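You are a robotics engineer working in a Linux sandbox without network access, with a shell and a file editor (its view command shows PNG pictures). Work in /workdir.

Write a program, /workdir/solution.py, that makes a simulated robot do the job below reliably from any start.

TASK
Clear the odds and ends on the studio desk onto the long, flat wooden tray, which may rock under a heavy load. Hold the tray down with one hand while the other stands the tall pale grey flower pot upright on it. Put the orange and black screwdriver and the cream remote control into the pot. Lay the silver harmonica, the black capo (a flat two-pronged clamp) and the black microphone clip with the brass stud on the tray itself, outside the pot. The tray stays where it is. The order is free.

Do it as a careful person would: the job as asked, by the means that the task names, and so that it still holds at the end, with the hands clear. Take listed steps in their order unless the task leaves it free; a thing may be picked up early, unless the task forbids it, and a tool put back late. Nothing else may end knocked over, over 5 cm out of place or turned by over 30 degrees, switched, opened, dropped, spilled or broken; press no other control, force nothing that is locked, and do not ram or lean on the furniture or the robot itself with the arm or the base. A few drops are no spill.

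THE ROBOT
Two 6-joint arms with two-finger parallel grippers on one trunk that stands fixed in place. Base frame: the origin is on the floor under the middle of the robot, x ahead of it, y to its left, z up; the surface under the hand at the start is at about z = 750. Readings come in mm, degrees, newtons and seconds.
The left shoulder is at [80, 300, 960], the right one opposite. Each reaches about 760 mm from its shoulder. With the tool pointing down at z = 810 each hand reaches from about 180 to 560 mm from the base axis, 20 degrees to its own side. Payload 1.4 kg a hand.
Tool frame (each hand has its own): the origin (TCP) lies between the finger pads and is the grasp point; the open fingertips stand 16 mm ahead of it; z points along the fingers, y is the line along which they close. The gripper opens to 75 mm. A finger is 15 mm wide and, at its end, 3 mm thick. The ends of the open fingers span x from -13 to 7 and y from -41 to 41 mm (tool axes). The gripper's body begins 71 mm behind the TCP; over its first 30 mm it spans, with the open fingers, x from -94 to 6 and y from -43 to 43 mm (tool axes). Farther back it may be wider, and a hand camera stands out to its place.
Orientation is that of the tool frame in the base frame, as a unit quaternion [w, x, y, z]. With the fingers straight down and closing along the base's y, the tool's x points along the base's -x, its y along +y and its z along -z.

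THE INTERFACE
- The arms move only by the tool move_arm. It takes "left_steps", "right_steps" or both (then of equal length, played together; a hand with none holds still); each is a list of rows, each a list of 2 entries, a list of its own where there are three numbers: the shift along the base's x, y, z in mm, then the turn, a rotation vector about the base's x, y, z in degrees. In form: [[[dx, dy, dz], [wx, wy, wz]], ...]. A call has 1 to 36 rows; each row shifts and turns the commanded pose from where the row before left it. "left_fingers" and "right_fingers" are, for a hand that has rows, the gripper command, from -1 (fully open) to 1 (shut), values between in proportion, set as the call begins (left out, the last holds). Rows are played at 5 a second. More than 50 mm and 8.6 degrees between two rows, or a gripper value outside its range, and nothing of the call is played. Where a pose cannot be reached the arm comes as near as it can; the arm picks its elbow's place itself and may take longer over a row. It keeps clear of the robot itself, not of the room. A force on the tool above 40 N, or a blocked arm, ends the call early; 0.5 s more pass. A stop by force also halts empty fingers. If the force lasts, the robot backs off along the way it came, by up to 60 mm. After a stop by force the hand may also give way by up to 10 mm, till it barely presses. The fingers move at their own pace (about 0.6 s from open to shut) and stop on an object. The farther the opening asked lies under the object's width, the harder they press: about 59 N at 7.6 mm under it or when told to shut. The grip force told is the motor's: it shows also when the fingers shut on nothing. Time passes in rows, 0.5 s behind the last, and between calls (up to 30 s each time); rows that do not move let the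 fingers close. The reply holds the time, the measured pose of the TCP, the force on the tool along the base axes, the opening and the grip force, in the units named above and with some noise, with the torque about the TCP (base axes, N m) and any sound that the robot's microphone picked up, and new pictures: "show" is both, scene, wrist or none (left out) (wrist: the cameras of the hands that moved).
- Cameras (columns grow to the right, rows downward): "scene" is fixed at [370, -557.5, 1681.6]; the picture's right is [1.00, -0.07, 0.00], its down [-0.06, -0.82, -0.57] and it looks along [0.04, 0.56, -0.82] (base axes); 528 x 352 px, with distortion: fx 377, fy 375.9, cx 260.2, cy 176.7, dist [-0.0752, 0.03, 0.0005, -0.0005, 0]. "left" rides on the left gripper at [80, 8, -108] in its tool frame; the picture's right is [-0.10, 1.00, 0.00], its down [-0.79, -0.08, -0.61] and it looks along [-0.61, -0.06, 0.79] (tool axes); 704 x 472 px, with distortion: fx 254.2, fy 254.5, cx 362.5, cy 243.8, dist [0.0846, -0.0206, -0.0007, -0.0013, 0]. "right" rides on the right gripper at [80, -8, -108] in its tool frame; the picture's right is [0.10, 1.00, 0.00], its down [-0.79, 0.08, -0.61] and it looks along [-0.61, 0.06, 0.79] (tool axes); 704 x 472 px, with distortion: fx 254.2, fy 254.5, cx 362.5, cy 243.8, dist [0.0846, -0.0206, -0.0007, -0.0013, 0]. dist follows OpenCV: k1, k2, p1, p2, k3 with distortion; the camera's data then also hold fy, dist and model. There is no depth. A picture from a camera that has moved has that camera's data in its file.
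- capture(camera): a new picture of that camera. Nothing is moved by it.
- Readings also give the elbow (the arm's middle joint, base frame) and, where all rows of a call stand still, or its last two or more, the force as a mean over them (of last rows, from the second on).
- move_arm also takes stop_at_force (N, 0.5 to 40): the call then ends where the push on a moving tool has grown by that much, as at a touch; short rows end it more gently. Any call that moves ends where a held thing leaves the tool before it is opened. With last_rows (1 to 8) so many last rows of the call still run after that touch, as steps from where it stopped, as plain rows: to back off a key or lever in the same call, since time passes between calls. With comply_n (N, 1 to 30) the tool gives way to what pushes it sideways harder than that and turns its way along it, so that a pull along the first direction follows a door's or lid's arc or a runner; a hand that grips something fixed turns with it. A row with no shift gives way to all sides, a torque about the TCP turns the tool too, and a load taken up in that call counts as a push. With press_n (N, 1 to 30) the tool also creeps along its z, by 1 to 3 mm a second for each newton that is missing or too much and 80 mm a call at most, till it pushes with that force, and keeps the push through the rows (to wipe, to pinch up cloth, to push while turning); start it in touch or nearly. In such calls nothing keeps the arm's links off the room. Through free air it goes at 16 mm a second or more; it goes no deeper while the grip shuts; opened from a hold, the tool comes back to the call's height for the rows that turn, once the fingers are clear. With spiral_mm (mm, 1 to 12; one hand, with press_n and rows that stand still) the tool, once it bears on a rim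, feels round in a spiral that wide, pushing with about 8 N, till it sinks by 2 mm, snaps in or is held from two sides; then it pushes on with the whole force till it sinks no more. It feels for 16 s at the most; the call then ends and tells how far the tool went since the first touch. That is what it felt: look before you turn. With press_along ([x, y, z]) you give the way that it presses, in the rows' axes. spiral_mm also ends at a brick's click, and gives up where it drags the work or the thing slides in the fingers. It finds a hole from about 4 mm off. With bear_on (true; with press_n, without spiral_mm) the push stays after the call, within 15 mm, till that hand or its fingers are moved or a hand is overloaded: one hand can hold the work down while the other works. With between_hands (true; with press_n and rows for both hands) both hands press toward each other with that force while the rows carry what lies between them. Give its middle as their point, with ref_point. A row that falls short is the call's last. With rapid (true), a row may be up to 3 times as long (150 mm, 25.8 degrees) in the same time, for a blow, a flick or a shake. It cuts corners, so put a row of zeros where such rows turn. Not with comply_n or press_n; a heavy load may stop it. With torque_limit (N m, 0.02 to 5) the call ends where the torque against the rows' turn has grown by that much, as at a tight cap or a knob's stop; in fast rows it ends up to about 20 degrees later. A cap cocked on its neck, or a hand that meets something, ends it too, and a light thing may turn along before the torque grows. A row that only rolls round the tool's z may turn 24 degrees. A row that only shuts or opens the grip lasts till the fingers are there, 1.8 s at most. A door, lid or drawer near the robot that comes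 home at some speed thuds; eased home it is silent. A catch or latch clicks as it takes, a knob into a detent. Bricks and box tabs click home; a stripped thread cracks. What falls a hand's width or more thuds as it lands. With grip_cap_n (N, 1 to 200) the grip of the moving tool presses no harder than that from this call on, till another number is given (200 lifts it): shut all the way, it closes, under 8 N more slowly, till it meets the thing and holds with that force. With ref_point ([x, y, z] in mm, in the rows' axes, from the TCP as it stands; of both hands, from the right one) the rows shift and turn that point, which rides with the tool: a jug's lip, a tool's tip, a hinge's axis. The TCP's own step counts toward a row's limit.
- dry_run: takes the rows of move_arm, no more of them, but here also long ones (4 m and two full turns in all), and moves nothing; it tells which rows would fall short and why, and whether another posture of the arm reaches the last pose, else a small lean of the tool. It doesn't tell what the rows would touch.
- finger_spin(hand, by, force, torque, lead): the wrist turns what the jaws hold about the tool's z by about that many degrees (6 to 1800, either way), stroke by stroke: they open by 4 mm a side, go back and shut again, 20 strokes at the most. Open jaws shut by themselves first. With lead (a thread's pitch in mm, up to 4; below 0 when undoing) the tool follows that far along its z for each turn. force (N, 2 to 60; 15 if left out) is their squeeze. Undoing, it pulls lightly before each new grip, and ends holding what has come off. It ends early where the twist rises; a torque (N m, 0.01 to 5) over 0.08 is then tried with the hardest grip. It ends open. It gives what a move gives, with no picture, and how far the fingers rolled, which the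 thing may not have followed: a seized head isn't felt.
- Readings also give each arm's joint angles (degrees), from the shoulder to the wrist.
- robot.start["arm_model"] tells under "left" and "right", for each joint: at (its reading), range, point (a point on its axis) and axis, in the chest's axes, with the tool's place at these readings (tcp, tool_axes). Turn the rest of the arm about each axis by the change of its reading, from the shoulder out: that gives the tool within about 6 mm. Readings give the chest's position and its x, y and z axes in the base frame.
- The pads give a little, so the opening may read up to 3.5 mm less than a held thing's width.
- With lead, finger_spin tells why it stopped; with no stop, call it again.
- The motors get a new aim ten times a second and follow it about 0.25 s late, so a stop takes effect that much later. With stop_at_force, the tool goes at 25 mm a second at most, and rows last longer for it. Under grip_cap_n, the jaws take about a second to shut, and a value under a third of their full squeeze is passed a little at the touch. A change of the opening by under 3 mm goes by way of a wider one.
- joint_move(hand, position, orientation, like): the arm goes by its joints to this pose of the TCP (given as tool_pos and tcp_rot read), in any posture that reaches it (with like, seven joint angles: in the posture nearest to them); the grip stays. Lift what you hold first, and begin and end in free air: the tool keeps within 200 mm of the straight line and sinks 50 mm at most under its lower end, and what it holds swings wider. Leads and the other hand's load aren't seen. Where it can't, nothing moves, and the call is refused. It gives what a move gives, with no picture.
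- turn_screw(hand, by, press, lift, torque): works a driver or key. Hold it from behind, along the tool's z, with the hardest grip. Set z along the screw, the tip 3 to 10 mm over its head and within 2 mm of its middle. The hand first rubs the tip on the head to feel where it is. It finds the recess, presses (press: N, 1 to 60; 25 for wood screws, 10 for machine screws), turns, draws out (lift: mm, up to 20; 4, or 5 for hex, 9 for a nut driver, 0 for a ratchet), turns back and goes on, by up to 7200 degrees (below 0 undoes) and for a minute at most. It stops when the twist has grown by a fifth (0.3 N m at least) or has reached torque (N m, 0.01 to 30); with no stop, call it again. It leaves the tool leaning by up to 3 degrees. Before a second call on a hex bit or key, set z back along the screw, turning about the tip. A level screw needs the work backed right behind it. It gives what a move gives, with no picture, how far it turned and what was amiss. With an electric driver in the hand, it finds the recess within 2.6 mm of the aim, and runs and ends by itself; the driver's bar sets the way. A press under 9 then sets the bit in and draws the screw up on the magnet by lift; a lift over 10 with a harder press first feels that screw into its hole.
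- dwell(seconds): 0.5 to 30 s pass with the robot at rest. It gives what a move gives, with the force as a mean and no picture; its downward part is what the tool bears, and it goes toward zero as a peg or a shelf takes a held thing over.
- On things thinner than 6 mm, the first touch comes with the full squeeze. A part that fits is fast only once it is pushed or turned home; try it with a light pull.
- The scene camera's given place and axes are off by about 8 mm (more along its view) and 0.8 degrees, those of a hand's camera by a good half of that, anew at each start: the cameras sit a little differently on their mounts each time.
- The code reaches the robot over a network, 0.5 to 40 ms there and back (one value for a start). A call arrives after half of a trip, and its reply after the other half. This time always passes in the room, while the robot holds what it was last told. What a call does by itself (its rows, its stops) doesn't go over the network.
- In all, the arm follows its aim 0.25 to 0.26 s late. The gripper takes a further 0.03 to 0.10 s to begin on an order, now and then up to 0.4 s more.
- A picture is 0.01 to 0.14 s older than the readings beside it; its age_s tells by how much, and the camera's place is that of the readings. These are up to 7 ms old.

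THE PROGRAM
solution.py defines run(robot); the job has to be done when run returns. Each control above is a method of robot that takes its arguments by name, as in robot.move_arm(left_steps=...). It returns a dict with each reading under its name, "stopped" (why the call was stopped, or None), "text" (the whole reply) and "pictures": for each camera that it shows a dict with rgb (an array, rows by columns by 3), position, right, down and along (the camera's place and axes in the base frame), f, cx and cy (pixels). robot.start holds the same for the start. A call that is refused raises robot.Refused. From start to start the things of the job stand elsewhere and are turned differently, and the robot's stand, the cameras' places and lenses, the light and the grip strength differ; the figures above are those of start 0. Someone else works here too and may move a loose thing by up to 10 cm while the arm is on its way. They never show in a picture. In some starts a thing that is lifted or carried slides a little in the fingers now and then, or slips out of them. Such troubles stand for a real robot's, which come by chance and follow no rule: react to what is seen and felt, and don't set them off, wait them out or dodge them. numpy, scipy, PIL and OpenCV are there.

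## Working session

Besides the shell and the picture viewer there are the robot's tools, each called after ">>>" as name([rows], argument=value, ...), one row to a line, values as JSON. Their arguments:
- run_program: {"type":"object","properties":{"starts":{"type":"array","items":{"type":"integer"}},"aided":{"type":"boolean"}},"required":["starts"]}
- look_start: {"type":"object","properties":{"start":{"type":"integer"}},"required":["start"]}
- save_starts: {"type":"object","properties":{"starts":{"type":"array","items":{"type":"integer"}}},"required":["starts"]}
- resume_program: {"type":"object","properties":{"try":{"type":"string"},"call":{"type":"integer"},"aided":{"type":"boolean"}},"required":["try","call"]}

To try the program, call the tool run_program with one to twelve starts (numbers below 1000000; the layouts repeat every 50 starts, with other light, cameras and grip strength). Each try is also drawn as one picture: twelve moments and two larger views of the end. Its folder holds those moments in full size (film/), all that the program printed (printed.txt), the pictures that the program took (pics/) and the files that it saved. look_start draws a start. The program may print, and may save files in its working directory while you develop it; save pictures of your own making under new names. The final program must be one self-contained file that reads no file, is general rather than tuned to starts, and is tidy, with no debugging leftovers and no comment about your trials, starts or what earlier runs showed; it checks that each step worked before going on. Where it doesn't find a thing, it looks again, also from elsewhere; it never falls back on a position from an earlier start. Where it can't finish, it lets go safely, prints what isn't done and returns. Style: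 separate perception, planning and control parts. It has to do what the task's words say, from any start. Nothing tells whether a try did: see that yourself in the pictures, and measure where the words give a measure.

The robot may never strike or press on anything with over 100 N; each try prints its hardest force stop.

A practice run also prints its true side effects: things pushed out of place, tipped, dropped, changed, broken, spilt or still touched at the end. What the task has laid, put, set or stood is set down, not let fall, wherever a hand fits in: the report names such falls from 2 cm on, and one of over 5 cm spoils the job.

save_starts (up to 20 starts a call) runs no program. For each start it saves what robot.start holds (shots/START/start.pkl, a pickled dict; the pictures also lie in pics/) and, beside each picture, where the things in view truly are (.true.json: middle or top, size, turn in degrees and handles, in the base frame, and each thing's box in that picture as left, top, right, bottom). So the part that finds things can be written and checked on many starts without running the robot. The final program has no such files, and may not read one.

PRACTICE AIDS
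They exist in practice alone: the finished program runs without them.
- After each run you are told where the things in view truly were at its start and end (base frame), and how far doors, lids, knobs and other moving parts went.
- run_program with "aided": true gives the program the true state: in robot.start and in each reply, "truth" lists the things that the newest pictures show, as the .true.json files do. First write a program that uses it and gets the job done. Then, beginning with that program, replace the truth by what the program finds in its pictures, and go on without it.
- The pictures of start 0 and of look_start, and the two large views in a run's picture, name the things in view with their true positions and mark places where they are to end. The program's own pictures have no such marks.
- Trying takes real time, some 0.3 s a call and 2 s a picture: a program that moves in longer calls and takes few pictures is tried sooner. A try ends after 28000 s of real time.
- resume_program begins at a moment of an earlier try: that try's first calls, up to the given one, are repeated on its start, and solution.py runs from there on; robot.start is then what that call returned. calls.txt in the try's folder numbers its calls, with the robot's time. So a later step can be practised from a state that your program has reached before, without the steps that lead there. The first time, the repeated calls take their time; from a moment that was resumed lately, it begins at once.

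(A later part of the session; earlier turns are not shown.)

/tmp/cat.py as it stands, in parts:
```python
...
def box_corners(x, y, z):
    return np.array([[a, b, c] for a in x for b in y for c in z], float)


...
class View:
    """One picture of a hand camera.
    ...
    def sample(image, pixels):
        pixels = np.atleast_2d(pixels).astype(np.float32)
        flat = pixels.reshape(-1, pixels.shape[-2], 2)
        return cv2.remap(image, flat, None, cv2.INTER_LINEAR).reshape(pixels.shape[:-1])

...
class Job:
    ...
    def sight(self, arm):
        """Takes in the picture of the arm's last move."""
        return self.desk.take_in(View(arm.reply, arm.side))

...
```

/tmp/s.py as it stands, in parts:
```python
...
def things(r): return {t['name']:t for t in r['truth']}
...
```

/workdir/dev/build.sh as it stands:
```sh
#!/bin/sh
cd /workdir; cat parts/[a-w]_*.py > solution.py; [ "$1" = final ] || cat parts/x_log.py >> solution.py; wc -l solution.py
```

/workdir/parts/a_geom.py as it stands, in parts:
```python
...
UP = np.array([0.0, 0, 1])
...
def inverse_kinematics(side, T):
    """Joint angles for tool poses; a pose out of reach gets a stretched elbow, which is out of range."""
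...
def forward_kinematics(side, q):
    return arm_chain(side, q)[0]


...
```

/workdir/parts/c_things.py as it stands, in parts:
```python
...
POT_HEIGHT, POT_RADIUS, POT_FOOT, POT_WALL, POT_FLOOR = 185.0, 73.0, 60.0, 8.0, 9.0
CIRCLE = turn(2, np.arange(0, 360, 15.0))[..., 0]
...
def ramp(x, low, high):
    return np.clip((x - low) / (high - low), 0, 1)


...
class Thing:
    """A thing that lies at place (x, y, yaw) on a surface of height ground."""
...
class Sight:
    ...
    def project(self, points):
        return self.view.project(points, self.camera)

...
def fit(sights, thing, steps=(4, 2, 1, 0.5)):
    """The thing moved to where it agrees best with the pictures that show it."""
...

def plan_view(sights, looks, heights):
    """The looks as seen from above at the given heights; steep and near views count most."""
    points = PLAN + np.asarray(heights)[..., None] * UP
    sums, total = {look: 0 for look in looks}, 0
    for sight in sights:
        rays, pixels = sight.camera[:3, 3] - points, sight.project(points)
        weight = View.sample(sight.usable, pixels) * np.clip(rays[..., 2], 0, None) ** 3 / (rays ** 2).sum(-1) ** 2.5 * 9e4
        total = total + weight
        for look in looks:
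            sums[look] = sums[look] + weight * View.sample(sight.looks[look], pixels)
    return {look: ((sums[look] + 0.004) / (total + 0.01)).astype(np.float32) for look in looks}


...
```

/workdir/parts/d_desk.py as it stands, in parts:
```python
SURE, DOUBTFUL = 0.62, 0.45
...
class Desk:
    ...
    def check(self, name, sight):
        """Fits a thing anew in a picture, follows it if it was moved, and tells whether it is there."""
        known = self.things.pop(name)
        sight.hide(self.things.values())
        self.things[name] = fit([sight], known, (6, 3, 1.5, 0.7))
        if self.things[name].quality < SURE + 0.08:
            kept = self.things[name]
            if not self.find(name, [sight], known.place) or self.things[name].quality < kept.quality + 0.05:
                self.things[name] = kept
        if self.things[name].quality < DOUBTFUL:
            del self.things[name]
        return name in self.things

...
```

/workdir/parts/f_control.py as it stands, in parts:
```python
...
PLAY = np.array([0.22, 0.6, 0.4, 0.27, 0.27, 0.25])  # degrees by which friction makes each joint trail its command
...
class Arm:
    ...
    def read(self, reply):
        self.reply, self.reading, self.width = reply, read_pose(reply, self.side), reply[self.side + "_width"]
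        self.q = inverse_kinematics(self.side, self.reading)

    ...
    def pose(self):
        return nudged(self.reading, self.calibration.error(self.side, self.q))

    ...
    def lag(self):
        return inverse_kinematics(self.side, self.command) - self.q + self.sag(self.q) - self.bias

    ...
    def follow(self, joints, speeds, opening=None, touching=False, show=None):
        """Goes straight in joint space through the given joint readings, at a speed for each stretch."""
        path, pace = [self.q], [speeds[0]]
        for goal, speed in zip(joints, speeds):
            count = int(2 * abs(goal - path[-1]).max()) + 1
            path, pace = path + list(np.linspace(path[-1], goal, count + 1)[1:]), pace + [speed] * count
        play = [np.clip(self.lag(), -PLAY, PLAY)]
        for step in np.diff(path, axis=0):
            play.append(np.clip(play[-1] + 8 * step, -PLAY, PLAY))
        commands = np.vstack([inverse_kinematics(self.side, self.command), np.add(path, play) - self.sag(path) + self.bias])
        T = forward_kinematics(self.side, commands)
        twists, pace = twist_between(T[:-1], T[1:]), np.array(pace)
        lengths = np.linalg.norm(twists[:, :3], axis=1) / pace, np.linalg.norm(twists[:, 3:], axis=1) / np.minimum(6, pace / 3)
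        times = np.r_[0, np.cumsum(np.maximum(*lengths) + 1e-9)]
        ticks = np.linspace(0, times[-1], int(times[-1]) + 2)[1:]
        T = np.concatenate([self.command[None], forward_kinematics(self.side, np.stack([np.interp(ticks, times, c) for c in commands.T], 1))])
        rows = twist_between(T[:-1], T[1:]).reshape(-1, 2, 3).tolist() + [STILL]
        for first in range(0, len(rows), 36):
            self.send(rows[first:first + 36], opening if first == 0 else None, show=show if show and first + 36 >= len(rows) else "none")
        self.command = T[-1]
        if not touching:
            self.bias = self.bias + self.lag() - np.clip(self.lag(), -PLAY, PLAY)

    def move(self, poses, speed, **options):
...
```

View /workdir/pics/v.png

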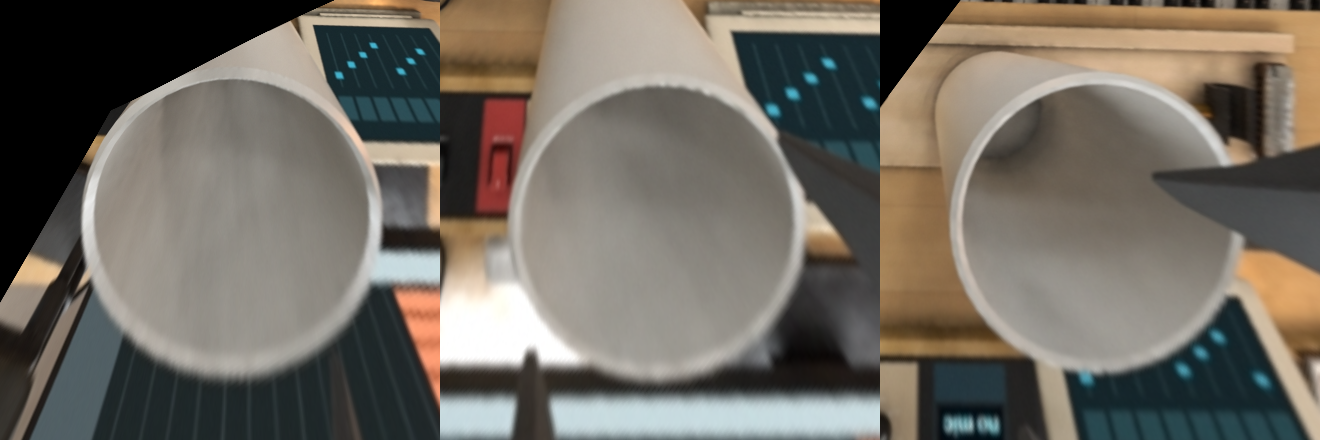

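```bash
cd /workdir && python - <<'E'
s=open('parts/c_things.py').read()
s=s.replace('''def plan_view(sights''','''def fit_rim(sight, pot):
    """The pot moved to where the picture shows its rim, a light ring round a grey mouth."""
    centre = pot.pose[:3, 3] + POT_HEIGHT * UP
    rings = (POT_RADIUS + np.array([-25, -10, -2, 5]))[:, None, None] * CIRCLE
    for across, up in ((np.arange(-114, 115, 3), (-5, 0, 5)), (np.arange(-6, 6.1, 0.5), np.arange(-4, 4.1))):
        centres = centre + box_corners(across, across, up)
        pixels = sight.project(centres[:, None] + rings.reshape(-1, 3))
        light, grey, usable = (View.sample(image, pixels).reshape(len(centres), 4, -1) for image in (sight.view.light, sight.looks["grey"], sight.usable))
        edges = 0.6 * ramp(light[:, 2] - light[:, 1], 0, 0.2) + 0.4 * ramp(abs(light[:, 2] - light[:, 3]), 0, 0.2)
        seen = usable.min(1)
        scores = (seen * grey[:, :3].mean(1) ** 2 * edges).sum(1) / np.maximum(seen.sum(1), 0.7 * len(CIRCLE))
        centre = centres[np.argmax(scores)]
    return Thing("pot", pot.parts, [*centre[:2], 0], pot.ground, scores.max() ** 0.7)


def plan_view(sights''')
open('parts/c_things.py','w').write(s)
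s=open('parts/d_desk.py').read()
s=s.replace('''        self.things[name] = fit([sight], known, (6, 3, 1.5, 0.7))
        if self.things[name].quality < SURE + 0.08:''','''        self.things[name] = fit_rim(sight, known) if name == "pot" else fit([sight], known, (6, 3, 1.5, 0.7))
        if name != "pot" and self.things[name].quality < SURE + 0.08:''')
open('parts/d_desk.py','w').write(s)
s=open('parts/f_control.py').read()
s=s.replace('''        if not touching:
            self.bias = self.bias + self.lag() - np.clip(self.lag(), -PLAY, PLAY)
''','''        excess = 0 * PLAY if touching else self.lag() - np.clip(self.lag(), -PLAY, PLAY)
        if self.held is None and abs(excess).max() > 1.8:  # the robot has shifted its command, as it does in pressing
            self.command = forward_kinematics(self.side, inverse_kinematics(self.side, self.command) - excess)
        else:
            self.bias = self.bias + excess
''')
open('parts/f_control.py','w').write(s)
E
dev/build.sh; cat dev/fake.py
```

```text
1501 solution.py
# kinematic stand-in with perception stubbed, only to catch errors and planning gaps before a try
import sys,pickle,numpy as np,builtins,time
import world
def fake(k,quiet=False,moves=None):
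    g={'__name__':'sol'};exec(compile(open('/workdir/solution.py').read(),'/workdir/solution.py','exec'),g)
    for n in('Desk','Thing','SHAPES'): setattr(world,n,g[n])
    D=world.layout(k);C=D.calibration;C.error=lambda s,q:np.zeros(6);start=world.getlog(world.SURVEYS[0])[0][1]
    C.mounts={s:g['View'](start,s).given_mount for s in g['SIGN']};truth=dict(D.things);jobs=[]
    if moves: moves(D,g);truth=dict(D.things)
    class Robot:
        replay=True;Refused=KeyError
        def __init__(s): s.start=start;s.T={h:g['read_pose'](start,h) for h in g['SIGN']};s.w={h:75 for h in s.T};s.t=0
        def move_arm(s,**a):
            r=dict(start)
            for h in s.T:
                arm=jobs[0].arms[h]
                for u,v in a.get(h+'_steps',[]):
                    assert np.linalg.norm(u)<=50 and np.linalg.norm(v)<=8.6,(u,v)
                    s.T[h]=g['nudged'](s.T[h],np.r_[u,v]);s.t+=.2
                q=g['inverse_kinematics'](h,s.T[h]);q=q+arm.sag(q);T=g['forward_kinematics'](h,q)
                if g['joint_margin'](q)<-5: print('LIMIT',k,h,q)
                if h+'_fingers' in a: s.w[h]=(1-a[h+'_fingers'])*37.5 or getattr(s,'expect',0)*(not getattr(s,'hold',0))
                P=g['apply'](T,np.vstack([g['hand_points'](s.w[h])[0]]+([arm.held.load] if arm.held else [])))
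                low=(P[:,2]-np.where(g['on_tray'](C.tray,P),758,750)).min();T[2,3]-=min(low,0)
                x,y,z,w=g['Rotation'].from_matrix(T[:3,:3]).as_quat();r[h+'_tcp_rot']=[w,x,y,z];r[h+'_tool_pos']=T[:3,3];r[h+'_width']=s.w[h]
            r['time_s']=s.t;return r
    R=Robot();J=g['Job'];init=J.__init__
    def hook(s,r): jobs.append(s);init(s,r)
    J.__init__=hook;g['Desk'].check=lambda s,n,v:True;g['Desk'].note_clutter=lambda s,v:None;J.sight=lambda s,a:True
    def find(s,n,*a): s.things[n]=truth[n];return True
    g['Desk'].find=find;g['Desk']=lambda v:D
    grip=g['Arm'].grip
    def gr(s,grasp): R.expect=grasp.width;grip(s,grasp);R.expect=0
    g['Arm'].grip=gr
    for t in D.things.values(): t.quality=.9
    lines=[]
    if quiet: g['print']=lambda *a:lines.append(' '.join(map(str,a)))
    t0=time.time();g['run'](R)
    if quiet: print(k,'%ds'%(time.time()-t0),' | '.join(l for l in lines if l.startswith(('Set','Not','All','LIM') if quiet>1 else('plan','Set','Not','All','LIM'))).replace('plan ',''),flush=True)
    return g,jobs[0]
if __name__=='__main__':
    for k in sys.argv[2:]: fake(int(k),int(sys.argv[1]))
```

>>> run_program(starts=[1,3,4,9])

```text
start 1: the program ran to its end; ended at 236 s after 87 calls; force stops 0; side effects: none; picture: runs/014_start1/film.png
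truly, at the start (base frame, mm): capo middle [574.0, -98.0, 756.0], turned -90.0 degrees; keyboard tray middle [450.0, -60.0, 757.0], turned -90.0 degrees; flower pot middle [620.0, -220.0, 843.0], turned -90.0 degrees; cross screwdriver middle [580.0, 50.0, 765.0], turned -90.0 degrees; remote control middle [374.0, -350.0, 755.0], turned 170.0 degrees; harmonica middle [389.0, 202.0, 760.0], turned 162.0 degrees; microphone clip middle [500.0, 202.0, 765.0], turned -90.0 degrees; fourth a mini keyboard key middle [426.0, 307.0, 767.0], turned to -0.0 degrees (shut 0.0, open 3.0); fourth b mini keyboard key middle [429.0, 288.0, 767.0], turned to -0.0 degrees (shut 0.0, open 3.0); fourth a sharp mini keyboard key middle [448.0, 297.0, 773.0], turned to -0.0 degrees (shut 0.0, open 3.0); fourth g mini keyboard key middle [426.0, 325.0, 767.0], turned to -0.0 degrees (shut 0.0, open 3.0); fourth g sharp mini keyboard key middle [449.0, 315.0, 773.0], turned to -0.0 degrees (shut 0.0, open 3.0); fifth c mini keyboard key middle [431.0, 270.0, 767.0], turned to -0.0 degrees (shut 0.0, open 3.0); fourth f sharp mini keyboard key middle [450.0, 333.0, 773.0], turned to -0.0 degrees (shut 0.0, open 3.0); fourth f mini keyboard key middle [431.0, 344.0, 767.0], turned to -0.0 degrees (shut 0.0, open 3.0); fourth e mini keyboard key middle [431.0, 359.0, 767.0], turned to -0.0 degrees (shut 0.0, open 3.0)
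truly, at the end (base frame, mm): capo middle [574.0, -98.0, 756.0], turned -90.0 degrees; keyboard tray middle [450.0, -60.0, 757.0], turned -90.0 degrees; flower pot middle [620.0, -220.0, 843.0], turned -90.0 degrees; cross screwdriver middle [580.0, 50.0, 765.0], turned -90.0 degrees; remote control middle [374.0, -350.0, 755.0], turned 170.0 degrees; harmonica middle [455.0, 129.0, 768.0], turned 177.0 degrees; microphone clip middle [462.0, 71.0, 773.0], turned -90.0 degrees; fourth g mini keyboard key middle [426.0, 325.0, 767.0], turned to -0.0 degrees (shut 0.0, open 3.0); fourth a mini keyboard key middle [426.0, 307.0, 767.0], turned to -0.0 degrees (shut 0.0, open 3.0); fourth f mini keyboard key middle [431.0, 344.0, 767.0], turned to -0.0 degrees (shut 0.0, open 3.0); fourth b mini keyboard key middle [429.0, 288.0, 767.0], turned to -0.0 degrees (shut 0.0, open 3.0); fourth e mini keyboard key middle [431.0, 359.0, 767.0], turned to -0.0 degrees (shut 0.0, open 3.0); fourth d mini keyboard key middle [428.0, 379.0, 767.0], turned to -0.0 degrees (shut 0.0, open 3.0); fifth c mini keyboard key middle [431.0, 270.0, 767.0], turned to -0.0 degrees (shut 0.0, open 3.0); fourth g sharp mini keyboard key middle [449.0, 315.0, 773.0], turned to -0.0 degrees (shut 0.0, open 3.0); fourth f sharp mini keyboard key middle [450.0, 333.0, 773.0], turned to -0.0 degrees (shut 0.0, open 3.0)
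truly, parts that move: fourth a mini keyboard key turns from 0 (shut) to 3 (open) degrees: -0 at the start, -0 to -0 on the way, -0 at the end; fourth b mini keyboard key turns from 0 (shut) to 3 (open) degrees: -0 at the start, -0 to -0 on the way, -0 at the end; fourth a sharp mini keyboard key turns from 0 (shut) to 3 (open) degrees: -0 at the start, -0 to -0 on the way, -0 at the end; fourth g mini keyboard key turns from 0 (shut) to 3 (open) degrees: -0 at the start, -0 to -0 on the way, -0 at the end; fourth g sharp mini keyboard key turns from 0 (shut) to 3 (open) degrees: -0 at the start, -0 to -0 on the way, -0 at the end; fifth c mini keyboard key turns from 0 (shut) to 3 (open) degrees: -0 at the start, -0 to -0 on the way, -0 at the end; fourth f sharp mini keyboard key turns from 0 (shut) to 3 (open) degrees: -0 at the start, -0 to -0 on the way, -0 at the end; fourth f mini keyboard key turns from 0 (shut) to 3 (open) degrees: -0 at the start, -0 to -0 on the way, -0 at the end
] w 74.7 b [ 0 -1 -9  7  2 -1]
Setback: the pot is not on the tray
    64 recover r t191 [306 -418 1009 y-83 l12 t-2] e [ 0.1  0.   0.  -0.  -0.   0. ] w 74.7 b [ 0 -1 -9  7  2 -1]
    66 recover r t194 [308 -420 1042 y-82 l12 t-1] e [ 2.8 -1.4  2.7 -0.3 -0.7  0.1] w 74.7 b [ 0 -1 -9  8  2 -1]
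    67 seek r t197 [411 -358 924 y-65 l7 t-7] e [ 4.9 -1.7  4.  -0.1 -1.1  0.1] w 74.7 b [ 1  0 -7  8  2  2]
  find remote [ 372.6 -351.9   80.4] q0.92 v0
Setback: the pot is not on the tray
    68 recover r t199 [411 -358 925 y-65 l7 t-6] e [ 0.1 -0.   0.1  0.   0.   0. ] w 74.7 b [ 1  0 -7  8  2  2]
    70 recover r t202 [413 -360 987 y-66 l8 t-6] e [ 2.  -1.4  2.  -0.5 -0.8 -0.2] w 74.7 b [ 1  2 -7 12  2  2]
    71 seek r t204 [405 -356 922 y-65 l7 t-8] e [-1.  -0.2  2.7 -0.3  0.3  0.1] w 74.7 b [ 1  3 -2  9  2  2]
  find remote [ 372.6 -351.9   79.7] q0.92 v0
Setback: the pot is not on the tray
    72 recover r t206 [405 -356 922 y-65 l7 t-8] e [-0.2  0.  -0.2  0.   0.   0. ] w 74.7 b [ 1  3 -2  9  2  2]
    74 recover r t209 [405 -358 971 y-65 l7 t-8] e [ 0.6 -1.2 -3.2  0.1  0.3 -0.2] w 74.7 b [ 1  3 -2 11  2  2]
Setback: the pot is not on the tray
    75 recover r t210 [405 -358 971 y-65 l7 t-8] e [-0.  0.  0.  0.  0.  0.] w 74.7 b [ 1  3 -2 11  2  2]
    77 recover r t212 [405 -357 978 y-65 l7 t-9] e [-0.2  0.1 -0.8 -0.1  0.2  0. ] w 74.7 b [ 1  3 -2 11  2  2]
    78 park r t216 [299 -252 900 y9 l4 t0] e [-0.8 -2.9  0.5  0.2  0.8 -0.4] w 74.7 b [10 -1  2  3  2  2]
    79 seek l t219 [571 105 899 y80 l-10 t-17] e [-0.6  0.5 -1.9 -0.5  0.5 -0.1] w 75.2 b [ 0 -1 12 -9  0  6]
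  find screwdriver [577.9  41.2 270.5] q0.75 v0
Setback: the pot is not on the tray
    80 recover l t222 [570 106 899 y80 l-9 t-17] e [-0.1 -0.4  0.1  0.  -0.  -0.2] w 75.2 b [ 0 -1 12 -9  0  6]
    82 recover l t225 [569 105 958 y80 l-10 t-17] e [-0.7 -0.3 -1.  -0.1  0.1 -0. ] w 75.2 b [ 0  1  7 -6  0  6]
    83 seek l t227 [599 102 878 y76 l-11 t-15] e [ 1.2 -0.7  1.4 -0.3 -0.1 -0.2] w 75.2 b [  0   1   9 -10   0   6]
  find screwdriver [578.6  40.5 270.2] q0.79 v0
Setback: the pot is not on the tray
    84 recover l t229 [598 101 878 y76 l-11 t-15] e [ 0.1  0.1  0.  -0.  -0.   0. ] w 75.2 b [  0   1   9 -10   0   6]
    86 recover l t232 [602 100 929 y76 l-11 t-16] e [ 4.4 -0.5  6.4 -0.2 -1.1  0. ] w 75.2 b [  0   1   9 -10   0   6]
    87 park l t236 [305 330 885 y0 l4 t2] e [ -4.6  -0.2 -14.2   2.1   0.4   0.8] w 75.2 b [  0   1   9 -10   0   6]
Not done: capo, pot, remote, screwdriver

start 3: the program ran to its end; ended at 281 s after 91 calls; force stops 0; side effects: none; picture: runs/014_start3/film.png
truly, at the start (base frame, mm): capo middle [574.0, -48.0, 756.0], turned -90.0 degrees; keyboard tray middle [450.0, -10.0, 757.0], turned -90.0 degrees; flower pot middle [620.0, -170.0, 843.0], turned -90.0 degrees; cross screwdriver middle [587.0, 115.0, 765.0], turned 87.0 degrees; remote control middle [387.0, -307.0, 755.0], turned 3.0 degrees; harmonica middle [385.0, 269.0, 760.0], turned -90.0 degrees; microphone clip middle [500.0, 252.0, 765.0], turned -90.0 degrees; fifth c mini keyboard key middle [431.0, 320.0, 767.0], turned to -0.0 degrees (shut 0.0, open 3.0); fourth b mini keyboard key middle [429.0, 338.0, 767.0], turned to -0.0 degrees (shut 0.0, open 3.0); stop key middle [471.0, -323.0, 779.0], slid to -0.0 (shut 0.0, open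 3.0); fourth a sharp mini keyboard key middle [448.0, 347.0, 773.0], turned to -0.0 degrees (shut 0.0, open 3.0); fourth a mini keyboard key middle [426.0, 357.0, 767.0], turned to -0.0 degrees (shut 0.0, open 3.0); play key middle [471.0, -351.0, 779.0], slid to -0.0 (shut 0.0, open 3.0); fourth g sharp mini keyboard key middle [449.0, 365.0, 773.0], turned to -0.0 degrees (shut 0.0, open 3.0); fourth g mini keyboard key middle [426.0, 375.0, 767.0], turned to -0.0 degrees (shut 0.0, open 3.0); record key middle [471.0, -379.0, 779.0], slid to -0.0 (shut 0.0, open 3.0)
truly, at the end (base frame, mm): capo middle [464.0, 32.0, 764.0], turned -93.0 degrees; keyboard tray middle [450.0, -10.0, 757.0], turned -90.0 degrees; flower pot middle [459.0, -113.0, 851.0], turned -75.0 degrees; cross screwdriver middle [461.0, -137.0, 862.0], turned 63.0 degrees; harmonica middle [458.0, 179.0, 768.0], turned -1.0 degrees; microphone clip middle [455.0, 115.0, 773.0], turned -105.0 degrees; fourth b mini keyboard key middle [429.0, 338.0, 767.0], turned to -0.0 degrees (shut 0.0, open 3.0); fourth a mini keyboard key middle [426.0, 357.0, 767.0], turned to -0.0 degrees (shut 0.0, open 3.0); fifth c mini keyboard key middle [431.0, 320.0, 767.0], turned to -0.0 degrees (shut 0.0, open 3.0); fourth g mini keyboard key middle [426.0, 375.0, 767.0], turned to -0.0 degrees (shut 0.0, open 3.0); fourth a sharp mini keyboard key middle [448.0, 347.0, 773.0], turned to -0.0 degrees (shut 0.0, open 3.0); fourth f mini keyboard key middle [431.0, 394.0, 767.0], turned to -0.0 degrees (shut 0.0, open 3.0); fourth g sharp mini keyboard key middle [449.0, 365.0, 773.0], turned to -0.0 degrees (shut 0.0, open 3.0); fourth f sharp mini keyboard key middle [450.0, 383.0, 773.0], turned to -0.0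 degrees (shut 0.0, open 3.0); fourth e mini keyboard key middle [431.0, 409.0, 767.0], turned to -0.0 degrees (shut 0.0, open 3.0); fourth d mini keyboard key middle [428.0, 429.0, 767.0], turned to -0.0 degrees (shut 0.0, open 3.0)
truly, parts that move: fifth c mini keyboard key turns from 0 (shut) to 3 (open) degrees: -0 at the start, -0 to -0 on the way, -0 at the end; fourth b mini keyboard key turns from 0 (shut) to 3 (open) degrees: -0 at the start, -0 to -0 on the way, -0 at the end; stop key slides from 0 (shut) to 3 (open) mm: -0 at the start, -0 to -0 on the way, -0 at the end; fourth a sharp mini keyboard key turns from 0 (shut) to 3 (open) degrees: -0 at the start, -0 to -0 on the way, -0 at the end; fourth a mini keyboard key turns from 0 (shut) to 3 (open) degrees: -0 at the start, -0 to -0 on the way, -0 at the end; play key slides from 0 (shut) to 3 (open) mm: -0 at the start, -0 to -0 on the way, -0 at the end; fourth g sharp mini keyboard key turns from 0 (shut) to 3 (open) degrees: -0 at the start, -0 to -0 on the way, -0 at the end; fourth g mini keyboard key turns from 0 (shut) to 3 (open) degrees: -0 at the start, -0 to -0 on the way, -0 at the end
.6 b [ 1 -1 -2  1 -1  0]
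    70 deliver r t219 [471 -88 1069 y80 l52 t4] e [-1.4 -0.1  1.2 -0.4  0.  -0.3] w 33.5 b [ 1  2 -2  1 -7 -4]
    71 lower_into_pot r t220 [472 -90 1026 y81 l53 t4] e [-0.5  0.3 -1.7  0.   0.2  0.5] w 33.5 b [ 1  2 -2  1 -7 -4]
    72 lower_into_pot r t222 [471 -90 972 y81 l53 t3] e [-0.   2.4 -1.1  0.  -0.3  0.4] w 33.5 b [ 1  2 -2  1 -7 -4]
    73 lower_into_pot r t224 [470 -91 933 y81 l53 t3] e [-0.9  2.6  0.3  0.1 -0.2  0.3] w 33.5 b [ 1  2 -2  1 -7 -4]
    74 lower_into_pot r t225 [469 -91 932 y81 l53 t3] e [-0.4  0.4 -0.4  0.   0.  -0.1] w 33.5 b [ 1  0 -1  1 -1  0]
    76 lower_into_pot r t229 [469 -90 991 y81 l53 t4] e [ 0.1  0.8 -0.5  0.1 -0.   0.2] w 50.4 b [ 0 -1 -1  1 -1  0]
plan screwdriver left 2.3 w32 o58 skew0 [575 49 776 y-93 l6 t20] 8.0s
    77 park r t240 [299 -248 900 y9 l5 t0] e [-0.5  1.9  0.9  0.1 -0.2 -0.2] w 50.4 b [-3 -1 -1  1  0  0]
    78 approach l t245 [571 47 837 y-93 l6 t19] e [-4.2 -1.8  1.  -0.   0.  -0. ] w 57.4 b [ -1   8 -19   7   0   2]
  check screwdriver [585.6 122.8  86.5] q0.83 v0 tray [447.   -9.9  -0.1] own [-0.1 -0.  -0.6 -0.2  0.1 -0.1]
    79 pick_up l t247 [581 51 787 y-93 l6 t20] e [ 1.3 -0.5 -0.6 -0.1 -0.4 -0. ] w 57.4 b [ -1   8 -19   7   0   2]
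    80 pick_up l t249 [578 52 778 y-93 l5 t19] e [-1.1  0.5  8.6  0.3  0.2  0.1] w 57.4 b [ -1   8 -19   7   0   2]
  touch 1.5
  grip 32.5 of 32
    82 pick_up l t253 [580 51 813 y-93 l6 t20] e [ 0.8  0.1 -6.4 -0.2 -0.   0. ] w 32.5 b [ -1   4 -26  19   0   2]
    83 deliver l t263 [460 -124 1154 y-96 l89 t1] e [-1.1  0.5  6.4 -0.1 -0.4 -0.1] w 32.5 b [ -1   7 -24   9   0   4]
    84 lower_into_pot l t265 [464 -122 1112 y-96 l89 t1] e [ 1.1 -1.7  6.  -0.5 -0.5  0. ] w 32.5 b [ -1   7 -24   9   0   4]
    85 lower_into_pot l t267 [468 -119 1055 y-96 l89 t1] e [ 2.6 -3.1  4.8 -0.3 -0.7 -0.1] w 32.5 b [ -1   7 -24   9   0   4]
    86 lower_into_pot l t269 [470 -115 1013 y-96 l89 t1] e [ 3.5 -3.2  3.8 -0.6 -0.7 -0. ] w 32.5 b [ -1   7 -24   9   0   4]
    87 lower_into_pot l t271 [472 -111 972 y-96 l89 t1] e [ 3.7 -2.5  4.6 -0.5 -1.   0. ] w 32.6 b [ -1   7 -24   9   0   4]
    88 lower_into_pot l t272 [472 -111 971 y-96 l89 t1] e [-0.1 -0.1 -1.2  0.1  0.2 -0. ] w 32.6 b [ -1   8 -19   7   0   2]
    90 lower_into_pot l t276 [475 -113 1025 y-96 l89 t1] e [ 2.9 -1.4 -5.7  0.2 -0.3  0.1] w 48.3 b [ -1  -2 -19   7   0   6]
    91 park l t281 [314 330 905 y0 l6 t0] e [ 4.8  0.8  5.8  0.1 -1.4  0.3] w 48.3 b [ -1  -2 -11   7   0   4]
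All is done.

start 4: the program ran to its end; ended at 251 s after 89 calls; force stops 0; side effects: none; picture: runs/014_start4/film.png
truly, at the start (base frame, mm): capo middle [624.0, 2.0, 756.0], turned -90.0 degrees; keyboard tray middle [500.0, 40.0, 757.0], turned -90.0 degrees; flower pot middle [670.0, -120.0, 843.0], turned -90.0 degrees; cross screwdriver middle [630.0, 150.0, 765.0], turned -90.0 degrees; remote control middle [450.0, -255.0, 755.0], turned 4.0 degrees; harmonica middle [448.0, 293.0, 760.0], turned 178.0 degrees; microphone clip middle [550.0, 302.0, 765.0], turned -90.0 degrees; fifth c mini keyboard key middle [481.0, 370.0, 767.0], turned to -0.0 degrees (shut 0.0, open 3.0); play key middle [521.0, -301.0, 779.0], slid to -0.0 (shut 0.0, open 3.0); record key middle [521.0, -329.0, 779.0], slid to -0.0 (shut 0.0, open 3.0); stop key middle [521.0, -273.0, 779.0], slid to -0.0 (shut 0.0, open 3.0); fourth b mini keyboard key middle [479.0, 388.0, 767.0], turned to -0.0 degrees (shut 0.0, open 3.0); fourth a mini keyboard key middle [476.0, 407.0, 767.0], turned to -0.0 degrees (shut 0.0, open 3.0); fourth a sharp mini keyboard key middle [498.0, 397.0, 773.0], turned to -0.0 degrees (shut 0.0, open 3.0); fourth g mini keyboard key middle [476.0, 425.0, 767.0], turned to -0.0 degrees (shut 0.0, open 3.0); fourth g sharp mini keyboard key middle [499.0, 415.0, 773.0], turned to -0.0 degrees (shut 0.0, open 3.0)
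truly, at the end (base frame, mm): capo middle [511.0, 73.0, 764.0], turned -92.0 degrees; keyboard tray middle [500.0, 40.0, 757.0], turned -90.0 degrees; flower pot middle [520.0, -85.0, 851.0], turned -80.0 degrees; cross screwdriver middle [534.0, -106.0, 863.0], turned 142.0 degrees; harmonica middle [511.0, 231.0, 768.0], turned 177.0 degrees; microphone clip middle [503.0, 167.0, 773.0], turned -91.0 degrees; fifth c mini keyboard key middle [481.0, 370.0, 767.0], turned to -0.0 degrees (shut 0.0, open 3.0); fourth b mini keyboard key middle [479.0, 388.0, 767.0], turned to -0.0 degrees (shut 0.0, open 3.0); fourth a mini keyboard key middle [476.0, 407.0, 767.0], turned to -0.0 degrees (shut 0.0, open 3.0); sixth g piano key middle [356.0, -265.0, 668.0], turned to -0.0 degrees (shut 0.0, open 4.0); sixth f piano key middle [364.0, -240.0, 669.0], turned to -0.0 degrees (shut 0.0, open 4.0); sixth a piano key middle [356.0, -288.0, 668.0], turned to -0.0 degrees (shut 0.0, open 4.0); sixth e piano key middle [364.0, -219.0, 669.0], turned to -0.0 degrees (shut 0.0, open 4.0); fourth g mini keyboard key middle [476.0, 425.0, 767.0], turned to -0.0 degrees (shut 0.0, open 3.0); sixth f sharp piano key middle [406.0, -253.0, 682.0], turned to -0.0 degrees (shut 0.0, open 4.0); sixth g sharp piano key middle [406.0, -277.0, 682.0], turned to -0.0 degrees (shut 0.0, open 4.0)
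truly, parts that move: fifth c mini keyboard key turns from 0 (shut) to 3 (open) degrees: -0 at the start, -0 to -0 on the way, -0 at the end; play key slides from 0 (shut) to 3 (open) mm: -0 at the start, -0 to -0 on the way, -0 at the end; record key slides from 0 (shut) to 3 (open) mm: -0 at the start, -0 to -0 on the way, -0 at the end; stop key slides from 0 (shut) to 3 (open) mm: -0 at the start, -0 to -0 on the way, -0 at the end; fourth b mini keyboard key turns from 0 (shut) to 3 (open) degrees: -0 at the start, -0 to -0 on the way, -0 at the end; fourth a mini keyboard key turns from 0 (shut) to 3 (open) degrees: -0 at the start, -0 to -0 on the way, -0 at the end; fourth a sharp mini keyboard key turns from 0 (shut) to 3 (open) degrees: -0 at the start, -0 to -0 on the way, -0 at the end; fourth g mini keyboard key turns from 0 (shut) to 3 (open) degrees: -0 at the start, -0 to -0 on the way, -0 at the end
0.   0.3  0.1] w 34.0 b [-3 -2  2 -3 -2 -2]
    68 deliver r t194 [546 -81 1056 y32 l60 t3] e [-0.2 -2.9  1.5 -0.1 -0.2 -0.2] w 33.6 b [ 0  2 -1 -3 -2 -2]
    69 lower_into_pot r t195 [546 -79 1025 y32 l60 t3] e [ 0.6  0.4 -1.1  0.1 -0.1  0.1] w 33.6 b [ 0  2 -1 -3 -2 -2]
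    70 lower_into_pot r t197 [544 -80 981 y32 l60 t3] e [ 0.1  0.6 -1.5 -0.2  0.1  0.1] w 33.6 b [ 0  2 -1 -3 -2 -2]
    71 lower_into_pot r t199 [543 -84 938 y32 l60 t3] e [ 0.5 -1.1 -1.1 -0.2  0.2 -0.2] w 33.6 b [ 0  2 -1 -3 -2 -2]
    72 lower_into_pot r t200 [543 -84 937 y32 l60 t3] e [-0.3 -0.1 -1.1 -0.   0.1 -0. ] w 33.4 b [-3  1  2 -3 -2 -2]
    74 lower_into_pot r t204 [545 -86 994 y31 l59 t3] e [ 1.5 -2.7 -2.4 -0.   0.2 -0.2] w 49.7 b [-3 -2  1 -1 -2 -2]
plan screwdriver left 2.5 w32 o58 skew0 [632 219 773 y90 l-12 t-16] 4.3s
    75 park r t211 [300 -250 899 y9 l5 t0] e [ 0.1 -0.6 -0.2 -0.1 -0.1 -0. ] w 49.7 b [-3 -1  1  0 -2 -2]
    76 approach l t215 [634 220 838 y90 l-11 t-15] e [1.6 0.9 4.9 0.6 0.  0.1] w 57.6 b [ -3  -3  22 -14  -6  -3]
  check screwdriver [636.  139.7 269.1] q0.79 v0 tray [505.9  40.2   0. ] own [ 1.4 -0.4 -0.6 -0.1 -0.  -0.1]
    77 pick_up l t218 [632 212 783 y88 l-11 t-15] e [-2.6 -0.  -1.5  0.2  0.2 -0.2] w 57.6 b [ -3  -3  22 -14  -6  -3]
    78 pick_up l t219 [634 213 780 y89 l-12 t-16] e [-0.9  1.1 13.9 -0.4 -0.1  0.1] w 57.7 b [ -3  -3  22 -14  -6  -3]
  touch 6.9
  grip 33.7 of 32
    80 pick_up l t224 [636 214 818 y89 l-13 t-16] e [-1.8  0.8 -5.9 -0.4  0.6  0. ] w 33.7 b [ -3  -7  17 -11  -2  -3]
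    81 deliver l t234 [529 -80 1151 y-17 l76 t-1] e [ 2.4  1.2  1.9 -0.2 -0.9 -0.1] w 33.7 b [ 0 -3  7  6 -2 -1]
    82 lower_into_pot l t236 [525 -82 1102 y-18 l75 t0] e [ 0.6  0.6 -2.7  0.7  0.1 -0.4] w 33.7 b [ 0 -3  7  6 -2 -1]
    83 lower_into_pot l t238 [522 -83 1045 y-18 l75 t0] e [-0.4  1.9 -0.8  0.7  0.1 -0.3] w 33.0 b [ 0 -3  7  6 -2 -1]
    84 lower_into_pot l t240 [519 -85 1003 y-17 l75 t-1] e [-0.7  2.2  1.1  0.6  0.  -0. ] w 33.0 b [ 0 -3  7  6 -2 -1]
    85 lower_into_pot l t241 [517 -88 959 y-18 l76 t-1] e [-1.1  1.5  1.7  0.4 -0.2 -0.4] w 33.0 b [ 0 -3  7  6 -2 -1]
    86 lower_into_pot l t242 [514 -84 948 y-18 l74 t0] e [ -3.1   3.9 -10.6   1.    0.8  -0.4] w 33.0 b [ -3  -3  22 -14  -6  -3]
    88 lower_into_pot l t246 [515 -81 1001 y-19 l75 t0] e [-0.1  3.8 -9.5  0.4 -0.1 -0.6] w 48.3 b [ -3  -3  22 -14  -6  -3]
    89 park l t251 [308 327 905 y0 l5 t0] e [-1.7 -2.7  5.6 -0.5 -0.   0.2] w 48.3 b [ -4  -3  27 -22  -6  -6]
All is done.

start 9: the program ran to its end; ended at 299 s after 101 calls; force stops 0; side effects: none; picture: runs/014_start9/film.png
truly, at the start (base frame, mm): capo middle [524.0, -48.0, 756.0], turned -90.0 degrees; keyboard tray middle [400.0, -10.0, 757.0], turned -90.0 degrees; flower pot middle [570.0, -170.0, 843.0], turned -90.0 degrees; cross screwdriver middle [528.0, 144.0, 765.0], turned 89.0 degrees; remote control middle [335.0, -315.0, 755.0], turned 0.0 degrees; harmonica middle [335.0, 269.0, 760.0], turned -90.0 degrees; microphone clip middle [450.0, 252.0, 765.0], turned -90.0 degrees; stop key middle [421.0, -323.0, 779.0], slid to -0.0 (shut 0.0, open 3.0); play key middle [421.0, -351.0, 779.0], slid to -0.0 (shut 0.0, open 3.0); fourth a sharp mini keyboard key middle [398.0, 347.0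, 773.0], turned to -0.0 degrees (shut 0.0, open 3.0); fifth c mini keyboard key middle [381.0, 320.0, 767.0], turned to -0.0 degrees (shut 0.0, open 3.0); fourth b mini keyboard key middle [379.0, 338.0, 767.0], turned to -0.0 degrees (shut 0.0, open 3.0); fourth g sharp mini keyboard key middle [399.0, 365.0, 773.0], turned to -0.0 degrees (shut 0.0, open 3.0); solo key middle [472.0, -323.0, 779.0], slid to -0.0 (shut 0.0, open 3.0); fourth a mini keyboard key middle [376.0, 357.0, 767.0], turned to -0.0 degrees (shut 0.0, open 3.0); record key middle [421.0, -379.0, 779.0], slid to -0.0 (shut 0.0, open 3.0)
truly, at the end (base frame, mm): capo middle [401.0, 42.0, 764.0], turned -92.0 degrees; keyboard tray middle [400.0, -10.0, 757.0], turned -90.0 degrees; flower pot middle [417.0, -129.0, 851.0], turned -81.0 degrees; cross screwdriver middle [422.0, -140.0, 859.0], turned 127.0 degrees; harmonica middle [410.0, 178.0, 768.0], turned 0.0 degrees; microphone clip middle [399.0, 124.0, 773.0], turned -90.0 degrees; fourth b mini keyboard key middle [379.0, 338.0, 767.0], turned to -0.0 degrees (shut 0.0, open 3.0); fourth a mini keyboard key middle [376.0, 357.0, 767.0], turned to -0.0 degrees (shut 0.0, open 3.0); fifth c mini keyboard key middle [381.0, 320.0, 767.0], turned to -0.0 degrees (shut 0.0, open 3.0); fourth g mini keyboard key middle [376.0, 375.0, 767.0], turned to -0.0 degrees (shut 0.0, open 3.0); fourth a sharp mini keyboard key middle [398.0, 347.0, 773.0], turned to -0.0 degrees (shut 0.0, open 3.0); fourth g sharp mini keyboard key middle [399.0, 365.0, 773.0], turned to -0.0 degrees (shut 0.0, open 3.0); fourth f mini keyboard key middle [381.0, 394.0, 767.0], turned to -0.0 degrees (shut 0.0, open 3.0); fourth f sharp mini keyboard key middle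 [400.0, 383.0, 773.0], turned to -0.0 degrees (shut 0.0, open 3.0); fourth e mini keyboard key middle [381.0, 409.0, 767.0], turned to -0.0 degrees (shut 0.0, open 3.0); fourth d mini keyboard key middle [378.0, 429.0, 767.0], turned to -0.0 degrees (shut 0.0, open 3.0)
truly, parts that move: stop key slides from 0 (shut) to 3 (open) mm: -0 at the start, -0 to -0 on the way, -0 at the end; play key slides from 0 (shut) to 3 (open) mm: -0 at the start, -0 to -0 on the way, -0 at the end; fourth a sharp mini keyboard key turns from 0 (shut) to 3 (open) degrees: -0 at the start, -0 to -0 on the way, -0 at the end; fifth c mini keyboard key turns from 0 (shut) to 3 (open) degrees: -0 at the start, -0 to -0 on the way, -0 at the end; fourth b mini keyboard key turns from 0 (shut) to 3 (open) degrees: -0 at the start, -0 to -0 on the way, -0 at the end; fourth g sharp mini keyboard key turns from 0 (shut) to 3 (open) degrees: -0 at the start, -0 to -0 on the way, -0 at the end; solo key slides from 0 (shut) to 3 (open) mm: -0 at the start, -0 to -0 on the way, -0 at the end; fourth a mini keyboard key turns from 0 (shut) to 3 (open) degrees: -0 at the start, -0 to -0 on the way, -0 at the end
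-0.6] w 58.2 b [ 0 -1 14 -7  5 -2]
    80 pick_up l t239 [526 81 772 y-91 l0 t7] e [-0.7 -0.3  8.8 -0.2  0.4 -0.5] w 58.2 b [ 0 -1 14 -7  5 -2]
  touch 1.8
  grip 32.5 of 32
    82 pick_up l t243 [523 84 811 y-91 l0 t6] e [ 1.3  2.6 -3.7  0.4  0.4 -0.4] w 31.9 b [ 0 -9 14 -7  5  0]
    !! 83 stopped in row 8 (left hand): the held thing left the tool; the commanded pose is now the measured one []
Setback: stopped in row 8 (left hand): the held thing left the tool; the commanded pose is now the measured one
    84 recover l t247 [525 15 901 y-84 l24 t11] e [-1.3  2.4 -6.5  0.3  0.6  0.2] w 0.0 b [ 0 -1 14 -7  5 -2]
    86 recover l t251 [524 18 948 y-84 l23 t10] e [ -0.4   3.2 -13.6   1.    1.   -0. ] w 30.0 b [ 0 -1 14 -7  5 -2]
    87 seek l t253 [514 105 916 y-87 l-1 t10] e [ 0.1  3.5 -5.9  0.8  0.7  0. ] w 74.8 b [ 0 -1 14 -7  5 -2]
  find screwdriver [528.8 119.4  92.9] q0.86 v0
plan screwdriver left 2.1 w32 o58 skew0 [531 47 774 y-87 l0 t16] 7.8s
    88 approach l t264 [530 51 831 y-87 l0 t15] e [-0.5  3.6 -2.5  0.8  0.1 -0.1] w 58.0 b [ 1  1 11 -7  5  1]
  check screwdriver [528.8 119.4  92.9] q0.86 v0 tray [399.9  -9.9  -0. ] own [-0.  -0.  -0.8 -0.1  0.3  0.1]
    89 pick_up l t266 [528 50 783 y-87 l0 t15] e [-2.5  2.7 -3.   0.6  0.3  0.2] w 58.0 b [ 1  1 11 -7  5  1]
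    90 pick_up l t268 [525 52 775 y-87 l-1 t15] e [-5.3  5.2  8.7  1.2  0.5 -0.2] w 58.0 b [ 1  1 11 -7  5  1]
  touch 1.8
  grip 33.8 of 32
    92 pick_up l t272 [525 54 811 y-87 l-1 t15] e [-0.8  2.2 -6.2  0.6  0.3 -0.1] w 33.5 b [ 1 -3  4 -1  2  1]
    93 deliver l t282 [416 -139 1152 y-96 l83 t0] e [ 0.1  1.2  4.5 -0.4  0.1  0.4] w 32.8 b [ 2  1  3 -1  0 -1]
    94 lower_into_pot l t284 [418 -138 1104 y-96 l82 t0] e [ 0.2 -1.3 -2.2  0.2  0.7  0.2] w 32.8 b [ 2  1  3 -1  0 -1]
    95 lower_into_pot l t286 [420 -131 1052 y-96 l83 t0] e [-0.2  1.   1.5 -0.   0.3  0. ] w 32.8 b [ 2  1  3 -1  0 -1]
    96 lower_into_pot l t288 [420 -128 1009 y-96 l82 t0] e [-1.  -0.1 -0.4  0.   0.4  0.2] w 32.8 b [ 2  1  3 -1  0 -1]
    97 lower_into_pot l t290 [422 -125 969 y-96 l82 t0] e [-0.9  0.   1.6 -0.   0.4  0.2] w 32.8 b [ 2  1  3 -1  0 -1]
    98 lower_into_pot l t290 [421 -123 963 y-95 l82 t0] e [-1.3  2.1 -6.6  0.7  0.8  0.4] w 32.8 b [ 1  1 11 -7  5  1]
    100 lower_into_pot l t294 [419 -120 1016 y-95 l81 t-1] e [-1.4  2.3 -7.3  0.5  0.7  0.1] w 47.9 b [ 1  0  1 -4  5  1]
    101 park l t299 [310 331 903 y0 l5 t0] e [ 0.4  1.3  3.9  0.6 -0.3  0.1] w 47.9 b [ 1  0  5 -4  5  1]
All is done.
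```

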